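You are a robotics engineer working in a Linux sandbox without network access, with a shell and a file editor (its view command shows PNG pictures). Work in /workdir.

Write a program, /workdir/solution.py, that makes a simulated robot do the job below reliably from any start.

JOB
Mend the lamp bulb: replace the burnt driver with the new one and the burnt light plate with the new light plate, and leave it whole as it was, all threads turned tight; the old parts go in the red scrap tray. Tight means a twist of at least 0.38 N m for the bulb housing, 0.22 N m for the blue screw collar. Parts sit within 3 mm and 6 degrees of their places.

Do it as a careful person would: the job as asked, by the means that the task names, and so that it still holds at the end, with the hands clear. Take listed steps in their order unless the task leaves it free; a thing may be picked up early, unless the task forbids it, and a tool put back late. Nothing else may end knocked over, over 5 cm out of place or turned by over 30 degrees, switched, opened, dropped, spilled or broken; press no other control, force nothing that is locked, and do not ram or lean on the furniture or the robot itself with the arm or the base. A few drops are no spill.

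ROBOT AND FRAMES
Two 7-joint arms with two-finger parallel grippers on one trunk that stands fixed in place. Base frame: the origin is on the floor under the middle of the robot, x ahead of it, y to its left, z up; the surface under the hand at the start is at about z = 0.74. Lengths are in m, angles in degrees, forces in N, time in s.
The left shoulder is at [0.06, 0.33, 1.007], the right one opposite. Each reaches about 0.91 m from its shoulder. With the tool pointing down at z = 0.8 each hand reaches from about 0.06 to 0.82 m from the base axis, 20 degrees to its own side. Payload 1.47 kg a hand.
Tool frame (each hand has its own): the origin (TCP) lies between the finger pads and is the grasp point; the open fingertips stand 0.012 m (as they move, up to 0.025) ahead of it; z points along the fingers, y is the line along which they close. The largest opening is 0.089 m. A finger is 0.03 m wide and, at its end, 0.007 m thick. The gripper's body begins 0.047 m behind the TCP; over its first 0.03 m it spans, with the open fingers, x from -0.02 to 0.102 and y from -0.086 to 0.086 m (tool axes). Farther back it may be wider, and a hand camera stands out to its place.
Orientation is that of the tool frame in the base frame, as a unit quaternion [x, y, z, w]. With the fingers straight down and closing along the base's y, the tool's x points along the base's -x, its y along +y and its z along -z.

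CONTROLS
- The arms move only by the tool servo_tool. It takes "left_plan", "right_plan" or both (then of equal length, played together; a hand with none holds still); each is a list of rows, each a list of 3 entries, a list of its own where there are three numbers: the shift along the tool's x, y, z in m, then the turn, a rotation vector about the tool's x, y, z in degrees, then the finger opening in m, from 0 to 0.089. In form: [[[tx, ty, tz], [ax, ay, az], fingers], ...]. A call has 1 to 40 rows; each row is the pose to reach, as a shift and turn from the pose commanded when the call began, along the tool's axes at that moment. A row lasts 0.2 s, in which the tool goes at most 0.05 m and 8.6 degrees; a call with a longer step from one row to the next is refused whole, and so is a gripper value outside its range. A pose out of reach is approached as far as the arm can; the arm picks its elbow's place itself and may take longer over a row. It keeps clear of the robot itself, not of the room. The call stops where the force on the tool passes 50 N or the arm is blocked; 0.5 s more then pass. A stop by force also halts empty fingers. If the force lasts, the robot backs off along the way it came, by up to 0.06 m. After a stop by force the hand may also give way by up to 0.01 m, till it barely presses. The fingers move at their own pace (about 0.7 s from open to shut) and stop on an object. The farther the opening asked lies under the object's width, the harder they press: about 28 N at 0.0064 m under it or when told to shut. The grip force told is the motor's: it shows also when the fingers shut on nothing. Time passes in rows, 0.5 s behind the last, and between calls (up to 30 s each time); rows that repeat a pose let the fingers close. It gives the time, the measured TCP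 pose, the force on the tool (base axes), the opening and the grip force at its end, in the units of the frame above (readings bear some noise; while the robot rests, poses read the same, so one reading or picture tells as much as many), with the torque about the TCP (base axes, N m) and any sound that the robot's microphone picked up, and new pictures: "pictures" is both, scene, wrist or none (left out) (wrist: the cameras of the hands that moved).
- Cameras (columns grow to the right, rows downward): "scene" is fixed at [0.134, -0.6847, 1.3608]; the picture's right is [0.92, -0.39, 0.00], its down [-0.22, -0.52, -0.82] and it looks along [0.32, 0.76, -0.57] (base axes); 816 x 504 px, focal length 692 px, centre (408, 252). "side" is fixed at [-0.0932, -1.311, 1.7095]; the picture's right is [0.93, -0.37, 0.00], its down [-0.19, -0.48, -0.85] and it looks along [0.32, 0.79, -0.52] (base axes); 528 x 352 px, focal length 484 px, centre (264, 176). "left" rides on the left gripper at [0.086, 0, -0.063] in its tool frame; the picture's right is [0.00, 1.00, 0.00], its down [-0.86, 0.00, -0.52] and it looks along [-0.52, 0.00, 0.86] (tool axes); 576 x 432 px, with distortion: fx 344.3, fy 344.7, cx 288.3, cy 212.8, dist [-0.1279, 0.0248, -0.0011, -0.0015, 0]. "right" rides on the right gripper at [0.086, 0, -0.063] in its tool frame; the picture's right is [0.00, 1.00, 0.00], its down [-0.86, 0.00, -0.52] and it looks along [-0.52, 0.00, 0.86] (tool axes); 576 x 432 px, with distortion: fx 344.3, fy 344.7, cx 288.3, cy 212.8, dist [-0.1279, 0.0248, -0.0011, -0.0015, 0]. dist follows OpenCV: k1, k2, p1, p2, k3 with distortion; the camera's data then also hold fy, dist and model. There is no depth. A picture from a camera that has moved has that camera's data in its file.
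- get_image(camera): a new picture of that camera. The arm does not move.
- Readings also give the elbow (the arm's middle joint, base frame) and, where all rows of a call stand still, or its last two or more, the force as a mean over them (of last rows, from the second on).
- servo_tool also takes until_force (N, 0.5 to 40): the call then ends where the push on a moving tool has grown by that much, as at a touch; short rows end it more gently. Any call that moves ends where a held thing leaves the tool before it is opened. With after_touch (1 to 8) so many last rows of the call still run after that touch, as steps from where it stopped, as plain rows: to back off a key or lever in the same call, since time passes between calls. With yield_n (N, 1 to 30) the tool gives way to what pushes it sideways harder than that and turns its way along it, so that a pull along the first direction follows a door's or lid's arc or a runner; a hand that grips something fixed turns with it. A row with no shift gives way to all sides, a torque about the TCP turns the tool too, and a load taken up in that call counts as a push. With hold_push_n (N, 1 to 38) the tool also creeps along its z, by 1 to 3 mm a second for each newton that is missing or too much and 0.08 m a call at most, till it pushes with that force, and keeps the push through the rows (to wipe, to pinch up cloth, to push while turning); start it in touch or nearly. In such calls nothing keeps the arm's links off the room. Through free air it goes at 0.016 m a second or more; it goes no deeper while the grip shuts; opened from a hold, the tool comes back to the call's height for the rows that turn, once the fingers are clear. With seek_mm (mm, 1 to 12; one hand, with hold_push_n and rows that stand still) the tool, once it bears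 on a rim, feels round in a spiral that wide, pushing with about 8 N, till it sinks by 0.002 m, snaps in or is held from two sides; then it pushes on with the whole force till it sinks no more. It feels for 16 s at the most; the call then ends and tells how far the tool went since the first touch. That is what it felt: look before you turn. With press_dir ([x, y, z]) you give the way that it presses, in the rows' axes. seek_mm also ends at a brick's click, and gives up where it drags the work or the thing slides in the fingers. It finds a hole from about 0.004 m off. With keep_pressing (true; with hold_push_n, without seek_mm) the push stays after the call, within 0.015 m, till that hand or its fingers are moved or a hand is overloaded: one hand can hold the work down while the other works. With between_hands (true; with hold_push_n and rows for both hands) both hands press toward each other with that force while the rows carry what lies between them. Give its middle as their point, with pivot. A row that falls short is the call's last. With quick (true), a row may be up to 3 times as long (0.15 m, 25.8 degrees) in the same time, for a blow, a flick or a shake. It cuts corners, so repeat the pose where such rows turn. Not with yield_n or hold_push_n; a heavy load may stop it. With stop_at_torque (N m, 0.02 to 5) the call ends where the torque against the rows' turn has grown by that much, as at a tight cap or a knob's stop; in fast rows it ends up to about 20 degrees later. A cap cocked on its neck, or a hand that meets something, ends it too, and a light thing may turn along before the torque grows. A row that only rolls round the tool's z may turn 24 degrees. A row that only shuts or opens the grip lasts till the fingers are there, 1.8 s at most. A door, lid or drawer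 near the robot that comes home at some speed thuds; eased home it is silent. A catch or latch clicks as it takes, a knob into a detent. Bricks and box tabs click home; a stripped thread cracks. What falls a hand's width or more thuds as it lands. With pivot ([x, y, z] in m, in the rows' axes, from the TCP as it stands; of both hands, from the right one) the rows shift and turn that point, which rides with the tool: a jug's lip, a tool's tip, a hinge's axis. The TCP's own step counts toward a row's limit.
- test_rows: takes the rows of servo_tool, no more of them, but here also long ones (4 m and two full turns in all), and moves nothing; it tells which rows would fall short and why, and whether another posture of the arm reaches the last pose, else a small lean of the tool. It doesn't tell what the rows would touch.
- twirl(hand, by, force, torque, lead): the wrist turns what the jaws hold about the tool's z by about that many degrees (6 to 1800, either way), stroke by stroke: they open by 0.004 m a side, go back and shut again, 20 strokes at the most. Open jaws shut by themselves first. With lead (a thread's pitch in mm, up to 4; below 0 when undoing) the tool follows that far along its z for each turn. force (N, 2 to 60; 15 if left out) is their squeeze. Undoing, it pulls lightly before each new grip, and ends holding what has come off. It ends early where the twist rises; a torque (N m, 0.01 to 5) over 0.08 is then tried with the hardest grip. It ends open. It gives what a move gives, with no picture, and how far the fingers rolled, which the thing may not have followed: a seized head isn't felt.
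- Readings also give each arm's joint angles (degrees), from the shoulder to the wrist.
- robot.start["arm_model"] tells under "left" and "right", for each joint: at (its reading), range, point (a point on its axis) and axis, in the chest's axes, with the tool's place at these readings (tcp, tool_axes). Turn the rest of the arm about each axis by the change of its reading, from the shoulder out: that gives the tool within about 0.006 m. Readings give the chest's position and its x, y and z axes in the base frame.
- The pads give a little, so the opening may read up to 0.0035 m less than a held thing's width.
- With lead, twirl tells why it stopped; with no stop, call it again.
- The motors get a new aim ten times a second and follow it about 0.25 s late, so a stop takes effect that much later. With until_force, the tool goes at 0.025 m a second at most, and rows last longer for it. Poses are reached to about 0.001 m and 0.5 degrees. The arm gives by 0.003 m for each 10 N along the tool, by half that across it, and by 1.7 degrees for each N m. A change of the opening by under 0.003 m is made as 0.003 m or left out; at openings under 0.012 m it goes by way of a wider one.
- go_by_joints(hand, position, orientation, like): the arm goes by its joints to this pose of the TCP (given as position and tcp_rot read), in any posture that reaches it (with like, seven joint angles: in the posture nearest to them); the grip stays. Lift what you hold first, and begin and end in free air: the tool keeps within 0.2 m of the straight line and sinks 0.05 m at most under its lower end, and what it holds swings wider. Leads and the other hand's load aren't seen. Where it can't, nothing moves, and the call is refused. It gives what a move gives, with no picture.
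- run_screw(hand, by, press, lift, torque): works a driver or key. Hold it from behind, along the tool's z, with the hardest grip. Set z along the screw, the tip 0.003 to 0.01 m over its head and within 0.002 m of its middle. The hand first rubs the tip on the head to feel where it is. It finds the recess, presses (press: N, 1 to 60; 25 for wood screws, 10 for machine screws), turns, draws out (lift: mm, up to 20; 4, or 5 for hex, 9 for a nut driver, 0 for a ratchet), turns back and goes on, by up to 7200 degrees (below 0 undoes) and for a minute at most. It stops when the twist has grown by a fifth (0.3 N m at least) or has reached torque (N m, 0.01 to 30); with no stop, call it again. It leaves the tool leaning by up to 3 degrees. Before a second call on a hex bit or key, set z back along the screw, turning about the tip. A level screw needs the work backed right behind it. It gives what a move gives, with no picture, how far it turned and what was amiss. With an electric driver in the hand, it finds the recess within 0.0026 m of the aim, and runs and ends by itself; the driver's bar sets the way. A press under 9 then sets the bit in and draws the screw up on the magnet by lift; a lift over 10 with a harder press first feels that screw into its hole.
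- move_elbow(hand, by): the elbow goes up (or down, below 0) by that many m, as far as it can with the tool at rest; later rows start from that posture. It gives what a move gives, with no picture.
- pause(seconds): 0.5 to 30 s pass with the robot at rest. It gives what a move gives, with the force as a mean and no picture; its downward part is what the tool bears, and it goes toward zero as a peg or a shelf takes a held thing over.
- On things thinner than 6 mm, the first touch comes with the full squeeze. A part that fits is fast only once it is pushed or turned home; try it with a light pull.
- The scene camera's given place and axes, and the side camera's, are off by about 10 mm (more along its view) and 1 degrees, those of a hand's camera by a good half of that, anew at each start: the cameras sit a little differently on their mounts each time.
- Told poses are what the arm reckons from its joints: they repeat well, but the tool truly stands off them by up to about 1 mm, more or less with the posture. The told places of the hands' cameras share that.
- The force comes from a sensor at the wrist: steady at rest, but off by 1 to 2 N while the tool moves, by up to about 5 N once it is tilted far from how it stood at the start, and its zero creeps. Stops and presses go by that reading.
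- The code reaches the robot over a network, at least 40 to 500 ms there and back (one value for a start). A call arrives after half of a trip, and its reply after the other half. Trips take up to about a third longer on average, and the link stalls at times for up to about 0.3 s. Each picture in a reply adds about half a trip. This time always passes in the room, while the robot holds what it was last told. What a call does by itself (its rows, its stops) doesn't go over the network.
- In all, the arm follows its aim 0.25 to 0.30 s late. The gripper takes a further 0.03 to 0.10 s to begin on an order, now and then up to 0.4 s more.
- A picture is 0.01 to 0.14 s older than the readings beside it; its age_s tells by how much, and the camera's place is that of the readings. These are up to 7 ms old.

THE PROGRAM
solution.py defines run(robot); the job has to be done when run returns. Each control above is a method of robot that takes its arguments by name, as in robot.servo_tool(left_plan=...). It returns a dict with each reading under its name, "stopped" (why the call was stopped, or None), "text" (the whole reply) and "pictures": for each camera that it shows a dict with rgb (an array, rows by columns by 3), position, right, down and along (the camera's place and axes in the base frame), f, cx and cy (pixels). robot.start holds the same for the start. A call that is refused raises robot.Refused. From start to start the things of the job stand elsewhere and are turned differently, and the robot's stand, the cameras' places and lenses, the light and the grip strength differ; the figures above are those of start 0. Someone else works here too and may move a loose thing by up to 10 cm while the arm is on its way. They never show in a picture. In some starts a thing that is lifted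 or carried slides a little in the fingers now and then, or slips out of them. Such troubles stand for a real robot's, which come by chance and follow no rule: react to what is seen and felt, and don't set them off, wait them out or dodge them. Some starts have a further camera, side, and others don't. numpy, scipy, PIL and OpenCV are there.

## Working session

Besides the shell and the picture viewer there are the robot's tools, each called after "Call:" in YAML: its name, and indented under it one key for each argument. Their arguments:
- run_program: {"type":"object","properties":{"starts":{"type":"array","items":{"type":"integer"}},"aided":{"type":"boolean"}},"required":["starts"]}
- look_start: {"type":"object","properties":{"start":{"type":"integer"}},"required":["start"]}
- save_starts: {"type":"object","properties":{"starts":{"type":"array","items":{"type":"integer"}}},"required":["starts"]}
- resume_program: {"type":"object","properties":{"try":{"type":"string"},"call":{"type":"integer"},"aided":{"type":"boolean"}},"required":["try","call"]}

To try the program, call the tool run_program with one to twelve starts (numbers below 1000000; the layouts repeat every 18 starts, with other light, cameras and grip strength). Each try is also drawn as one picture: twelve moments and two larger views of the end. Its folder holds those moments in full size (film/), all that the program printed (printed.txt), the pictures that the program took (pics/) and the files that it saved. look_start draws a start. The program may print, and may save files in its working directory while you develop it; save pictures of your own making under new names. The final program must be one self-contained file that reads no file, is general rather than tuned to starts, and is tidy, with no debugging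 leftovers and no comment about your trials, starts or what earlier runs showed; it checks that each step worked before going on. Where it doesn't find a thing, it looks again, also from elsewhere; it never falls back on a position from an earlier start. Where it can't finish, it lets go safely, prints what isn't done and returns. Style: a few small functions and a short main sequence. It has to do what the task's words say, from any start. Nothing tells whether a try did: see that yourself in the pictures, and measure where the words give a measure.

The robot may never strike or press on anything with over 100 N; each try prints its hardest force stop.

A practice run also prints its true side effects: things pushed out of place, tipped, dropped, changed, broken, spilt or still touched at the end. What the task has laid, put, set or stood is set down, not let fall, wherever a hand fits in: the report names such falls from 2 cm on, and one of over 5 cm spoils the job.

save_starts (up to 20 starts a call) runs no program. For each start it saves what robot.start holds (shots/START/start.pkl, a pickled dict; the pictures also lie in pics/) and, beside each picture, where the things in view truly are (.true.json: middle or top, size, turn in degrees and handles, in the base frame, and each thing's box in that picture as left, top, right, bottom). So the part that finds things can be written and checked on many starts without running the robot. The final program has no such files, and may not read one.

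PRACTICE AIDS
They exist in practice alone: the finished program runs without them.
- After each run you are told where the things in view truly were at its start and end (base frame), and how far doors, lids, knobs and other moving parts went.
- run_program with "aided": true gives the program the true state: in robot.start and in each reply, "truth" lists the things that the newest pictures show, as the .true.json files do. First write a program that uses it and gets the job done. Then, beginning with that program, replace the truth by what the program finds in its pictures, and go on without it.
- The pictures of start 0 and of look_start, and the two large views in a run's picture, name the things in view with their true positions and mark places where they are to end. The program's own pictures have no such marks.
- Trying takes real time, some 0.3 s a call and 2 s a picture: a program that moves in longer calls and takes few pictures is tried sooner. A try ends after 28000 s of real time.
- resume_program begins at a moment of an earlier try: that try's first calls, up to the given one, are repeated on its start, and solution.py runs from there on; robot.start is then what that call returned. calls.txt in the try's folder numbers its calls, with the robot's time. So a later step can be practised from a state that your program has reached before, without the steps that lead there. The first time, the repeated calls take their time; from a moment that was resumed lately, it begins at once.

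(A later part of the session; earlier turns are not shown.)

View /workdir/tmp/a.png

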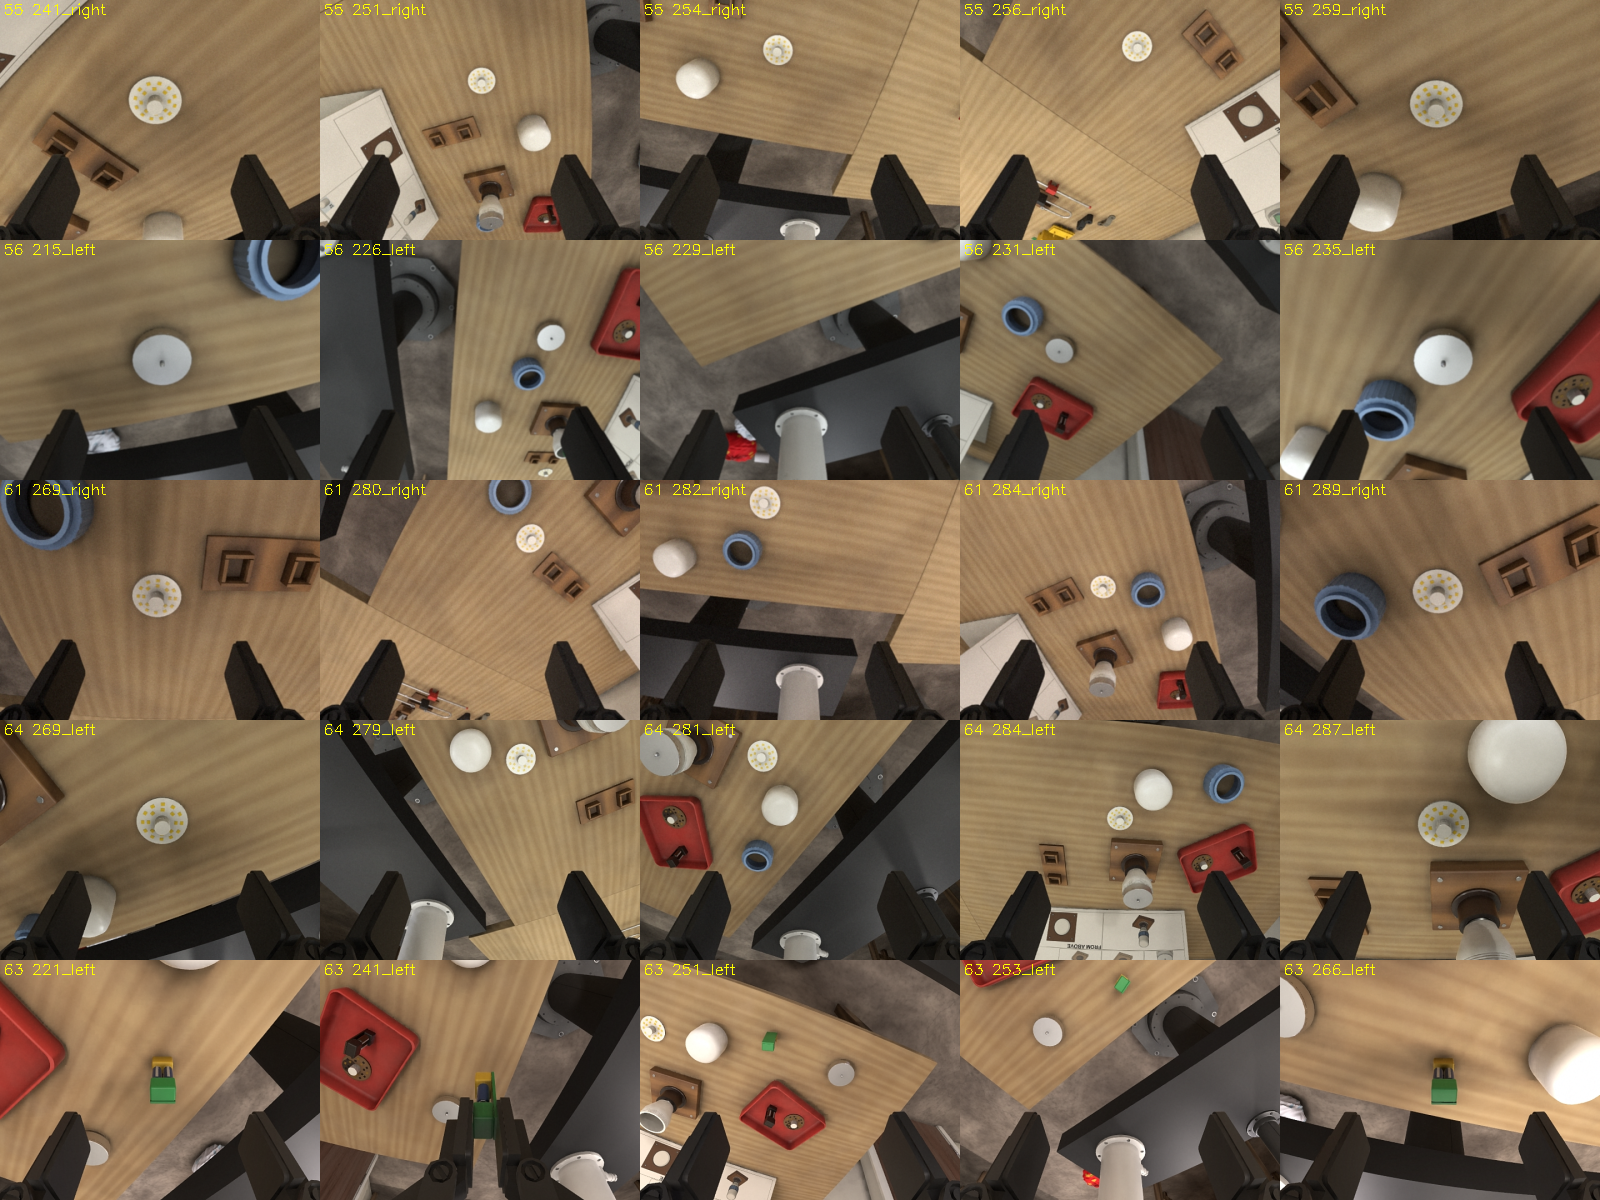

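Call:
run_program:
  starts: [1001,2002,3003,40004,50005,60006,700007,800008,900009,123456,654321,777777]

```text
start 1001: the program ran to its end; ended at 631 s after 343 calls; force stops 0; side effects: none; picture: runs/024_start1001/film.png
truly, at the start (base frame, m): new driver middle [0.557, 0.036, 0.765], turned 39.0 degrees; new light plate middle [0.353, -0.132, 0.747], turned 174.0 degrees; bulb housing middle [0.495, -0.08, 0.798], turned -90.0 degrees; blue screw collar middle [0.495, -0.08, 0.842], turned -90.0 degrees; white diffuser middle [0.495, -0.08, 0.877], turned -90.0 degrees; bulb scrap top [0.406, 0.096, 0.744], turned -106.0 degrees; red scrap tray middle [0.406, 0.096, 0.754], turned -106.0 degrees; leaflet middle [0.701, 0.014, 0.873], turned -88.0 degrees
truly, at the end (base frame, m): new driver middle [0.495, -0.08, 0.817], turned -90.0 degrees; new light plate middle [0.495, -0.079, 0.854], turned 141.0 degrees; bulb housing middle [0.495, -0.08, 0.798], turned -90.0 degrees; blue screw collar middle [0.495, -0.08, 0.842], turned -1.0 degrees; white diffuser middle [0.495, -0.08, 0.877], turned 45.0 degrees; burnt driver middle [0.393, 0.051, 0.769], turned 45.0 degrees; burnt light plate middle [0.414, 0.123, 0.751], turned 16.0 degrees; bulb scrap top [0.407, 0.096, 0.744], turned -106.0 degrees; long reflector rod middle [0.505, -0.71, 0.753], turned -89.0 degrees
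The bulb is mended.

start 2002: the program ran to its end; ended at 675 s after 355 calls; force stops 0; side effects: none; picture: runs/024_start2002/film.png
truly, at the start (base frame, m): new driver middle [0.637, -0.21, 0.765], turned 44.0 degrees; new light plate middle [0.761, 0.078, 0.747], turned 148.0 degrees; bulb housing middle [0.645, 0.07, 0.798], turned -90.0 degrees; blue screw collar middle [0.645, 0.07, 0.842], turned -90.0 degrees; white diffuser middle [0.645, 0.07, 0.877], turned -90.0 degrees; bulb scrap top [0.559, 0.242, 0.744], turned -88.0 degrees; red scrap tray middle [0.559, 0.242, 0.754], turned -88.0 degrees
truly, at the end (base frame, m): new driver middle [0.645, 0.07, 0.817], turned -90.0 degrees; new light plate middle [0.646, 0.07, 0.854], turned -146.0 degrees; bulb housing middle [0.645, 0.07, 0.798], turned -90.0 degrees; blue screw collar middle [0.645, 0.07, 0.842], turned -37.0 degrees; white diffuser middle [0.645, 0.07, 0.877], turned -24.0 degrees; burnt driver middle [0.558, 0.269, 0.769], turned -90.0 degrees; burnt light plate middle [0.561, 0.218, 0.751], turned -44.0 degrees; bulb scrap top [0.559, 0.242, 0.744], turned -88.0 degrees
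The bulb is mended.

start 3003: the program ran to its end; ended at 627 s after 338 calls; force stops 0; side effects: none; picture: runs/024_start3003/film.png
truly, at the start (base frame, m): new driver middle [0.457, -0.138, 0.765], turned 78.0 degrees; new light plate middle [0.357, -0.161, 0.747], turned -146.0 degrees; bulb housing middle [0.445, -0.03, 0.798], turned -90.0 degrees; blue screw collar middle [0.445, -0.03, 0.842], turned -90.0 degrees; white diffuser middle [0.445, -0.03, 0.877], turned -90.0 degrees; bulb scrap top [0.448, 0.171, 0.744], turned -69.0 degrees; red scrap tray middle [0.448, 0.171, 0.754], turned -69.0 degrees; leaflet middle [0.706, 0.104, 0.873], turned -98.0 degrees
truly, at the end (base frame, m): new driver middle [0.445, -0.03, 0.817], turned -90.0 degrees; new light plate middle [0.446, -0.03, 0.854], turned -39.0 degrees; bulb housing middle [0.445, -0.03, 0.798], turned -90.0 degrees; blue screw collar middle [0.445, -0.03, 0.842], turned -154.0 degrees; white diffuser middle [0.445, -0.03, 0.877], turned -43.0 degrees; burnt driver middle [0.43, 0.213, 0.769], turned -45.0 degrees; burnt light plate middle [0.464, 0.145, 0.751], turned -60.0 degrees; bulb scrap top [0.448, 0.171, 0.744], turned -69.0 degrees; long reflector rod middle [0.455, -0.66, 0.753], turned -89.0 degrees; folded dipole middle [0.455, -0.732, 0.76], turned -90.0 degrees
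The bulb is mended.

start 40004: the program ran to its end; ended at 734 s after 360 calls; force stops 0; side effects: none; picture: runs/024_start40004/film.png
truly, at the start (base frame, m): new driver middle [0.504, -0.033, 0.765], turned 89.0 degrees; new light plate middle [0.578, -0.236, 0.747], turned 73.0 degrees; bulb housing middle [0.595, 0.02, 0.798], turned -90.0 degrees; blue screw collar middle [0.595, 0.02, 0.842], turned -90.0 degrees; white diffuser middle [0.595, 0.02, 0.877], turned -90.0 degrees; bulb scrap top [0.611, 0.228, 0.744], turned -112.0 degrees; red scrap tray middle [0.611, 0.228, 0.754], turned -112.0 degrees
truly, at the end (base frame, m): new driver middle [0.595, 0.02, 0.817], turned -90.0 degrees; new light plate middle [0.594, 0.021, 0.854], turned -94.0 degrees; bulb housing middle [0.595, 0.02, 0.798], turned -90.0 degrees; blue screw collar middle [0.595, 0.02, 0.842], turned -81.0 degrees; white diffuser middle [0.595, 0.02, 0.877], turned 46.0 degrees; burnt driver middle [0.602, 0.201, 0.769], turned -105.0 degrees; burnt light plate middle [0.622, 0.251, 0.751], turned -45.0 degrees; bulb scrap top [0.611, 0.228, 0.744], turned -112.0 degrees
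The bulb is mended.

start 50005: the program ran to its end; ended at 681 s after 380 calls; force stops 0; side effects: none; picture: runs/024_start50005/film.png
truly, at the start (base frame, m): new driver middle [0.467, 0.024, 0.765], turned -158.0 degrees; new light plate middle [0.669, -0.201, 0.747], turned -87.0 degrees; bulb housing middle [0.645, 0.07, 0.798], turned -90.0 degrees; blue screw collar middle [0.645, 0.07, 0.842], turned -90.0 degrees; white diffuser middle [0.645, 0.07, 0.877], turned -90.0 degrees; bulb scrap top [0.524, 0.248, 0.744], turned -112.0 degrees; red scrap tray middle [0.524, 0.248, 0.754], turned -112.0 degrees
truly, at the end (base frame, m): new driver middle [0.645, 0.07, 0.817], turned -89.0 degrees; new light plate middle [0.646, 0.071, 0.854], turned -48.0 degrees; bulb housing middle [0.645, 0.07, 0.798], turned -90.0 degrees; blue screw collar middle [0.645, 0.07, 0.842], turned 11.0 degrees; white diffuser middle [0.645, 0.07, 0.877], turned 38.0 degrees; burnt driver middle [0.515, 0.223, 0.769], turned -104.0 degrees; burnt light plate middle [0.534, 0.281, 0.751], turned -30.0 degrees; bulb scrap top [0.524, 0.248, 0.744], turned -112.0 degrees
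the fingers did not close on the cooling cup
The bulb is mended.

start 60006: the program ran to its end; ended at 603 s after 352 calls; force stops 0; side effects: none; picture: runs/024_start60006/film.png
truly, at the start (base frame, m): new driver middle [0.544, -0.133, 0.765], turned -42.0 degrees; new light plate middle [0.269, -0.012, 0.747], turned 59.0 degrees; bulb housing middle [0.445, -0.03, 0.798], turned -90.0 degrees; blue screw collar middle [0.445, -0.03, 0.842], turned -90.0 degrees; white diffuser middle [0.445, -0.03, 0.877], turned -90.0 degrees; bulb scrap top [0.392, 0.153, 0.744], turned -86.0 degrees; red scrap tray middle [0.392, 0.153, 0.754], turned -86.0 degrees; leaflet middle [0.693, 0.035, 0.873], turned -94.0 degrees
truly, at the end (base frame, m): new driver middle [0.445, -0.03, 0.817], turned -90.0 degrees; new light plate middle [0.445, -0.03, 0.854], turned 58.0 degrees; bulb housing middle [0.445, -0.03, 0.798], turned -90.0 degrees; blue screw collar middle [0.445, -0.03, 0.842], turned -76.0 degrees; white diffuser middle [0.445, -0.03, 0.877], turned -43.0 degrees; burnt driver middle [0.39, 0.182, 0.769], turned -75.0 degrees; burnt light plate middle [0.398, 0.128, 0.751], turned -60.0 degrees; bulb scrap top [0.392, 0.152, 0.744], turned -86.0 degrees; long reflector rod middle [0.455, -0.66, 0.753], turned -89.0 degrees; folded dipole middle [0.455, -0.732, 0.76], turned -90.0 degrees
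the fingers did not close on the new light plate
The bulb is mended.

start 700007: the program ran to its end; ended at 684 s after 331 calls; force stops 0; side effects: none; picture: runs/024_start700007/film.png
truly, at the start (base frame, m): new driver middle [0.389, -0.235, 0.747], turned -71.0 degrees; new light plate middle [0.494, 0.057, 0.747], turned -33.0 degrees; bulb housing middle [0.445, -0.03, 0.798], turned -90.0 degrees; blue screw collar middle [0.445, -0.03, 0.842], turned -90.0 degrees; white diffuser middle [0.445, -0.03, 0.877], turned -90.0 degrees; bulb scrap top [0.486, 0.259, 0.744], turned -57.0 degrees; red scrap tray middle [0.486, 0.259, 0.754], turned -57.0 degrees; leaflet middle [0.702, -0.024, 0.873], turned -93.0 degrees
truly, at the end (base frame, m): new driver middle [0.445, -0.03, 0.817], turned -90.0 degrees; new light plate middle [0.446, -0.03, 0.854], turned -92.0 degrees; bulb housing middle [0.445, -0.03, 0.798], turned -90.0 degrees; blue screw collar middle [0.445, -0.03, 0.842], turned -22.0 degrees; white diffuser middle [0.445, -0.03, 0.877], turned -43.0 degrees; burnt driver middle [0.471, 0.285, 0.769], turned -45.0 degrees; burnt light plate middle [0.506, 0.233, 0.751], turned -45.0 degrees; bulb scrap top [0.486, 0.259, 0.744], turned -57.0 degrees; long reflector rod middle [0.455, -0.66, 0.753], turned -89.0 degrees; folded dipole middle [0.455, -0.732, 0.76], turned -90.0 degrees
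The bulb is mended.

start 800008: the program ran to its end; ended at 643 s after 338 calls; force stops 0; side effects: none; picture: runs/024_start800008/film.png
truly, at the start (base frame, m): new driver middle [0.565, -0.186, 0.765], turned 180.0 degrees; new light plate middle [0.344, -0.201, 0.747], turned -1.0 degrees; bulb housing middle [0.495, -0.08, 0.798], turned -90.0 degrees; blue screw collar middle [0.495, -0.08, 0.842], turned -90.0 degrees; white diffuser middle [0.495, -0.08, 0.877], turned -90.0 degrees; bulb scrap top [0.406, 0.173, 0.744], turned -95.0 degrees; red scrap tray middle [0.406, 0.173, 0.754], turned -95.0 degrees; leaflet middle [0.728, -0.012, 0.873], turned -85.0 degrees
truly, at the end (base frame, m): new driver middle [0.495, -0.079, 0.817], turned -90.0 degrees; new light plate middle [0.496, -0.08, 0.854], turned 46.0 degrees; bulb housing middle [0.495, -0.08, 0.798], turned -90.0 degrees; blue screw collar middle [0.495, -0.08, 0.842], turned 9.0 degrees; white diffuser middle [0.495, -0.08, 0.877], turned 2.0 degrees; burnt driver middle [0.408, 0.202, 0.769], turned -90.0 degrees; burnt light plate middle [0.405, 0.145, 0.751], turned -60.0 degrees; bulb scrap top [0.406, 0.173, 0.744], turned -95.0 degrees; long reflector rod middle [0.505, -0.71, 0.753], turned -89.0 degrees
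The bulb is mended.

start 900009: the program ran to its end; ended at 654 s after 348 calls; force stops 0; side effects: none; picture: runs/024_start900009/film.png
truly, at the start (base frame, m): new driver middle [0.516, 0.019, 0.765], turned 122.0 degrees; new light plate middle [0.416, -0.13, 0.747], turned -22.0 degrees; bulb housing middle [0.545, -0.08, 0.798], turned -90.0 degrees; blue screw collar middle [0.545, -0.08, 0.842], turned -90.0 degrees; white diffuser middle [0.545, -0.08, 0.877], turned -90.0 degrees; bulb scrap top [0.521, 0.152, 0.744], turned -114.0 degrees; red scrap tray middle [0.521, 0.152, 0.754], turned -114.0 degrees
truly, at the end (base frame, m): new driver middle [0.545, -0.08, 0.817], turned -90.0 degrees; new light plate middle [0.545, -0.08, 0.854], turned 61.0 degrees; bulb housing middle [0.545, -0.08, 0.798], turned -90.0 degrees; blue screw collar middle [0.545, -0.08, 0.842], turned -104.0 degrees; white diffuser middle [0.545, -0.08, 0.877], turned 37.0 degrees; burnt driver middle [0.51, 0.123, 0.769], turned -120.0 degrees; burnt light plate middle [0.534, 0.174, 0.751], turned -45.0 degrees; bulb scrap top [0.521, 0.152, 0.744], turned -114.0 degrees
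The bulb is mended.

start 123456: the program ran to its end; ended at 660 s after 369 calls; force stops 0; side effects: none; picture: runs/024_start123456/film.png
truly, at the start (base frame, m): new driver middle [0.544, -0.133, 0.765], turned -42.0 degrees; new light plate middle [0.269, -0.012, 0.747], turned 59.0 degrees; bulb housing middle [0.445, -0.03, 0.798], turned -90.0 degrees; blue screw collar middle [0.445, -0.03, 0.842], turned -90.0 degrees; white diffuser middle [0.445, -0.03, 0.877], turned -90.0 degrees; bulb scrap top [0.392, 0.153, 0.744], turned -86.0 degrees; red scrap tray middle [0.392, 0.153, 0.754], turned -86.0 degrees; leaflet middle [0.693, 0.035, 0.873], turned -94.0 degrees
truly, at the end (base frame, m): new driver middle [0.445, -0.03, 0.817], turned -89.0 degrees; new light plate middle [0.445, -0.029, 0.854], turned 166.0 degrees; bulb housing middle [0.445, -0.03, 0.798], turned -90.0 degrees; blue screw collar middle [0.445, -0.03, 0.842], turned -53.0 degrees; white diffuser middle [0.445, -0.03, 0.877], turned -43.0 degrees; burnt driver middle [0.39, 0.182, 0.769], turned -90.0 degrees; burnt light plate middle [0.392, 0.121, 0.751], turned -45.0 degrees; bulb scrap top [0.392, 0.153, 0.744], turned -86.0 degrees; long reflector rod middle [0.455, -0.66, 0.753], turned -89.0 degrees; folded dipole middle [0.455, -0.732, 0.76], turned -90.0 degrees
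the new light plate did not go in
The bulb is mended.

start 654321: the program ran to its end; ended at 666 s after 374 calls; force stops 0; side effects: none; picture: runs/024_start654321/film.png
truly, at the start (base frame, m): new driver middle [0.563, -0.116, 0.765], turned 44.0 degrees; new light plate middle [0.419, -0.155, 0.747], turned 141.0 degrees; bulb housing middle [0.495, -0.03, 0.798], turned -90.0 degrees; blue screw collar middle [0.495, -0.03, 0.842], turned -90.0 degrees; white diffuser middle [0.495, -0.03, 0.877], turned -90.0 degrees; bulb scrap top [0.491, 0.236, 0.744], turned -103.0 degrees; red scrap tray middle [0.491, 0.236, 0.754], turned -103.0 degrees; leaflet middle [0.78, -0.147, 0.873], turned -77.0 degrees
truly, at the end (base frame, m): new driver middle [0.495, -0.03, 0.817], turned -90.0 degrees; new light plate middle [0.495, -0.03, 0.854], turned -168.0 degrees; bulb housing middle [0.495, -0.03, 0.798], turned -90.0 degrees; blue screw collar middle [0.495, -0.03, 0.842], turned -19.0 degrees; white diffuser middle [0.495, -0.03, 0.877], turned -10.0 degrees; burnt driver middle [0.486, 0.206, 0.769], turned -105.0 degrees; burnt light plate middle [0.494, 0.26, 0.751], turned -45.0 degrees; bulb scrap top [0.491, 0.236, 0.744], turned -103.0 degrees; long reflector rod middle [0.505, -0.66, 0.753], turned -89.0 degrees; folded dipole middle [0.505, -0.732, 0.76], turned -90.0 degrees
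the new driver did not go in
The bulb is mended.

start 777777: the program ran to its end; ended at 578 s after 336 calls; force stops 0; side effects: none; picture: runs/024_start777777/film.png
truly, at the start (base frame, m): new driver middle [0.457, -0.138, 0.765], turned 78.0 degrees; new light plate middle [0.357, -0.161, 0.747], turned -146.0 degrees; bulb housing middle [0.445, -0.03, 0.798], turned -90.0 degrees; blue screw collar middle [0.445, -0.03, 0.842], turned -90.0 degrees; white diffuser middle [0.445, -0.03, 0.877], turned -90.0 degrees; bulb scrap top [0.448, 0.171, 0.744], turned -69.0 degrees; red scrap tray middle [0.448, 0.171, 0.754], turned -69.0 degrees; leaflet middle [0.706, 0.104, 0.873], turned -98.0 degrees
truly, at the end (base frame, m): new driver middle [0.445, -0.03, 0.817], turned -90.0 degrees; new light plate middle [0.445, -0.03, 0.854], turned -39.0 degrees; bulb housing middle [0.445, -0.03, 0.798], turned -90.0 degrees; blue screw collar middle [0.445, -0.03, 0.842], turned -9.0 degrees; white diffuser middle [0.445, -0.03, 0.877], turned -43.0 degrees; burnt driver middle [0.438, 0.198, 0.769], turned -75.0 degrees; burnt light plate middle [0.459, 0.143, 0.751], turned -60.0 degrees; bulb scrap top [0.448, 0.171, 0.744], turned -69.0 degrees; long reflector rod middle [0.455, -0.66, 0.753], turned -89.0 degrees; folded dipole middle [0.455, -0.732, 0.76], turned -90.0 degrees
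The bulb is mended.
```

```bash
cd /workdir && python - <<'EOF'
import glob,cv2,numpy as np
ims=[]
for d in sorted(glob.glob('/workdir/runs/024_start*')):
    p=sorted(glob.glob(d+'/pics/*.png'))[-1]
    im=cv2.resize(cv2.imread(p),(384,288),interpolation=cv2.INTER_AREA); cv2.putText(im,d.split('_')[-1],(3,14),0,0.5,(0,255,255),1); ims.append(im)
cv2.imwrite('/workdir/tmp/a.png',np.vstack([np.hstack(ims[i:i+4]) for i in range(0,len(ims),4)]))
EOF
cmp solution.py runs/024_start1001/solution.py && echo "same file as tried"; grep -nE "DEV|note\(|peek|open\(|imwrite|pickle|truth|print\(" solution.py; grep -n "#" solution.py; cat runs/02[234]_*/printed.txt | sort | uniq -c
```

```text
same file as tried
747:                print(trouble)
897:        print("The bulb is mended.")
899:        print(f"Stopped: {trouble}.")
900:        print("Not done:", ", ".join(f"{step.__name__.replace('_', ' ')} {thing.name}" for step, thing in steps))
14:CLEAR = TABLE + 0.165    # the fingertips' height on their way
15:LEAD = 0.025             # from the TCP to the shut fingertips
17:NARROW = 0.0045          # the fingers' play round a driver inside the housing
19:RIM = 0.094              # the housing's height over the table
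20:PITCH = 0.002            # of the collar's thread
21:TIGHT = 0.45             # N m; it passes through the collar's thread and the housing's
54:# ---------------------------------------------------------------- the things
73:    shape: list             # convex coloured pieces, upright, with the foot at the origin
74:    key: int                # the colour that gives it away
75:    width: float = 0.0      # between the fingers
76:    hold: float = 0.0       # the fingertips' height over its foot in the grip
77:    seat: float = 0.0       # its foot's height over the table in the bulb
140:# ---------------------------------------------------------------- seeing
283:# ---------------------------------------------------------------- moving
461:# ---------------------------------------------------------------- the table and what stands on it
569:# ---------------------------------------------------------------- handling parts
714:# ---------------------------------------------------------------- the job
723:        self.bench.bulb[2] += self.feel_top(DIFFUSER)    # heights in the bulb count from this touch
     30 The bulb is mended.
      1 the diffuser is not where it was
      2 the fingers did not close on the cooling cup
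      5 the fingers did not close on the new light plate
      2 the new driver did not go in
      1 the new light plate did not go in
```

View /workdir/tmp/a.png

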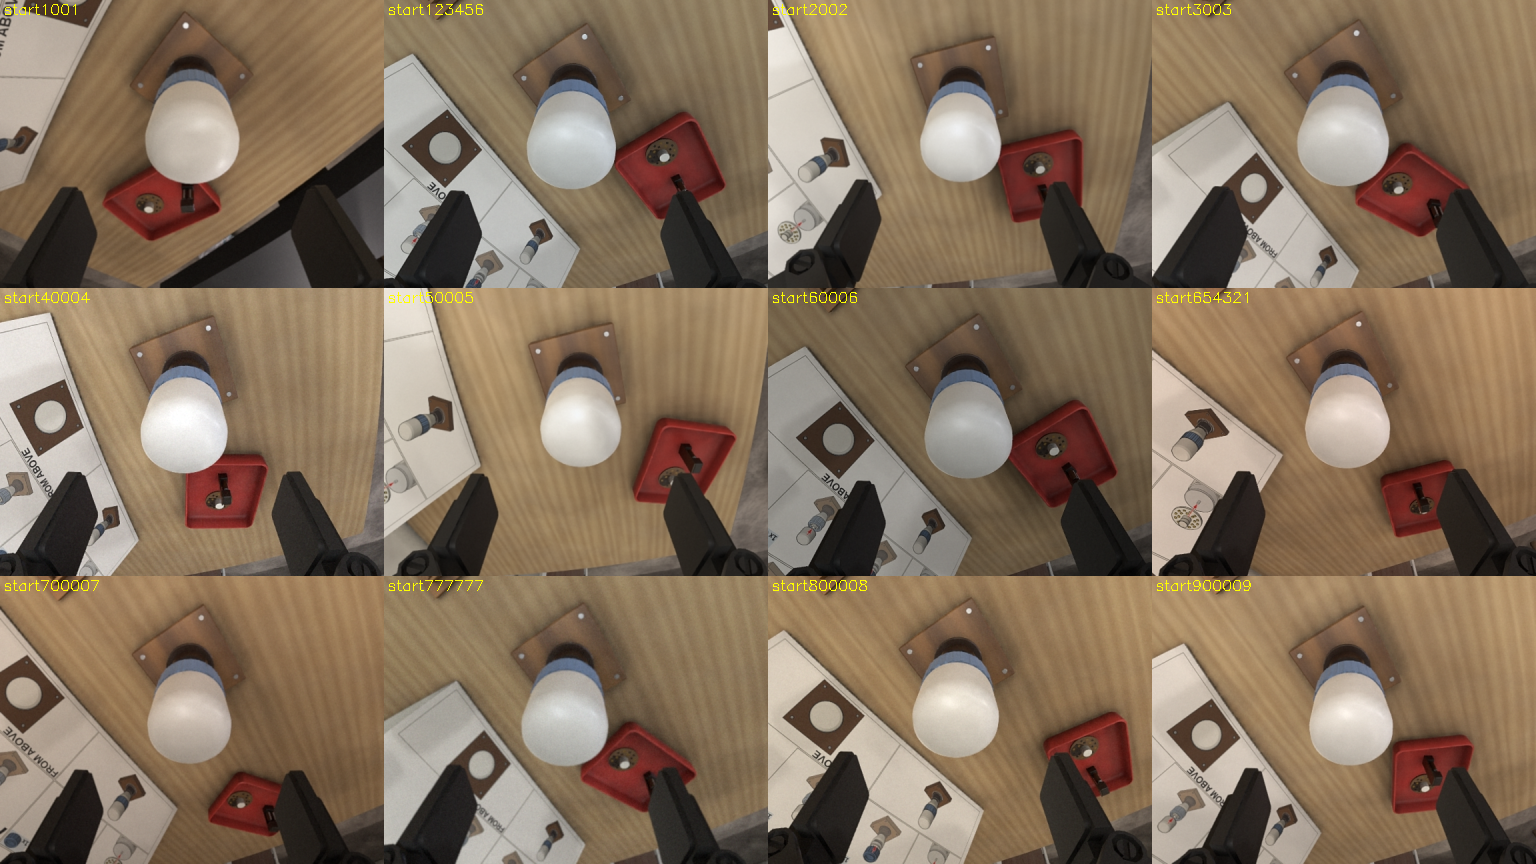

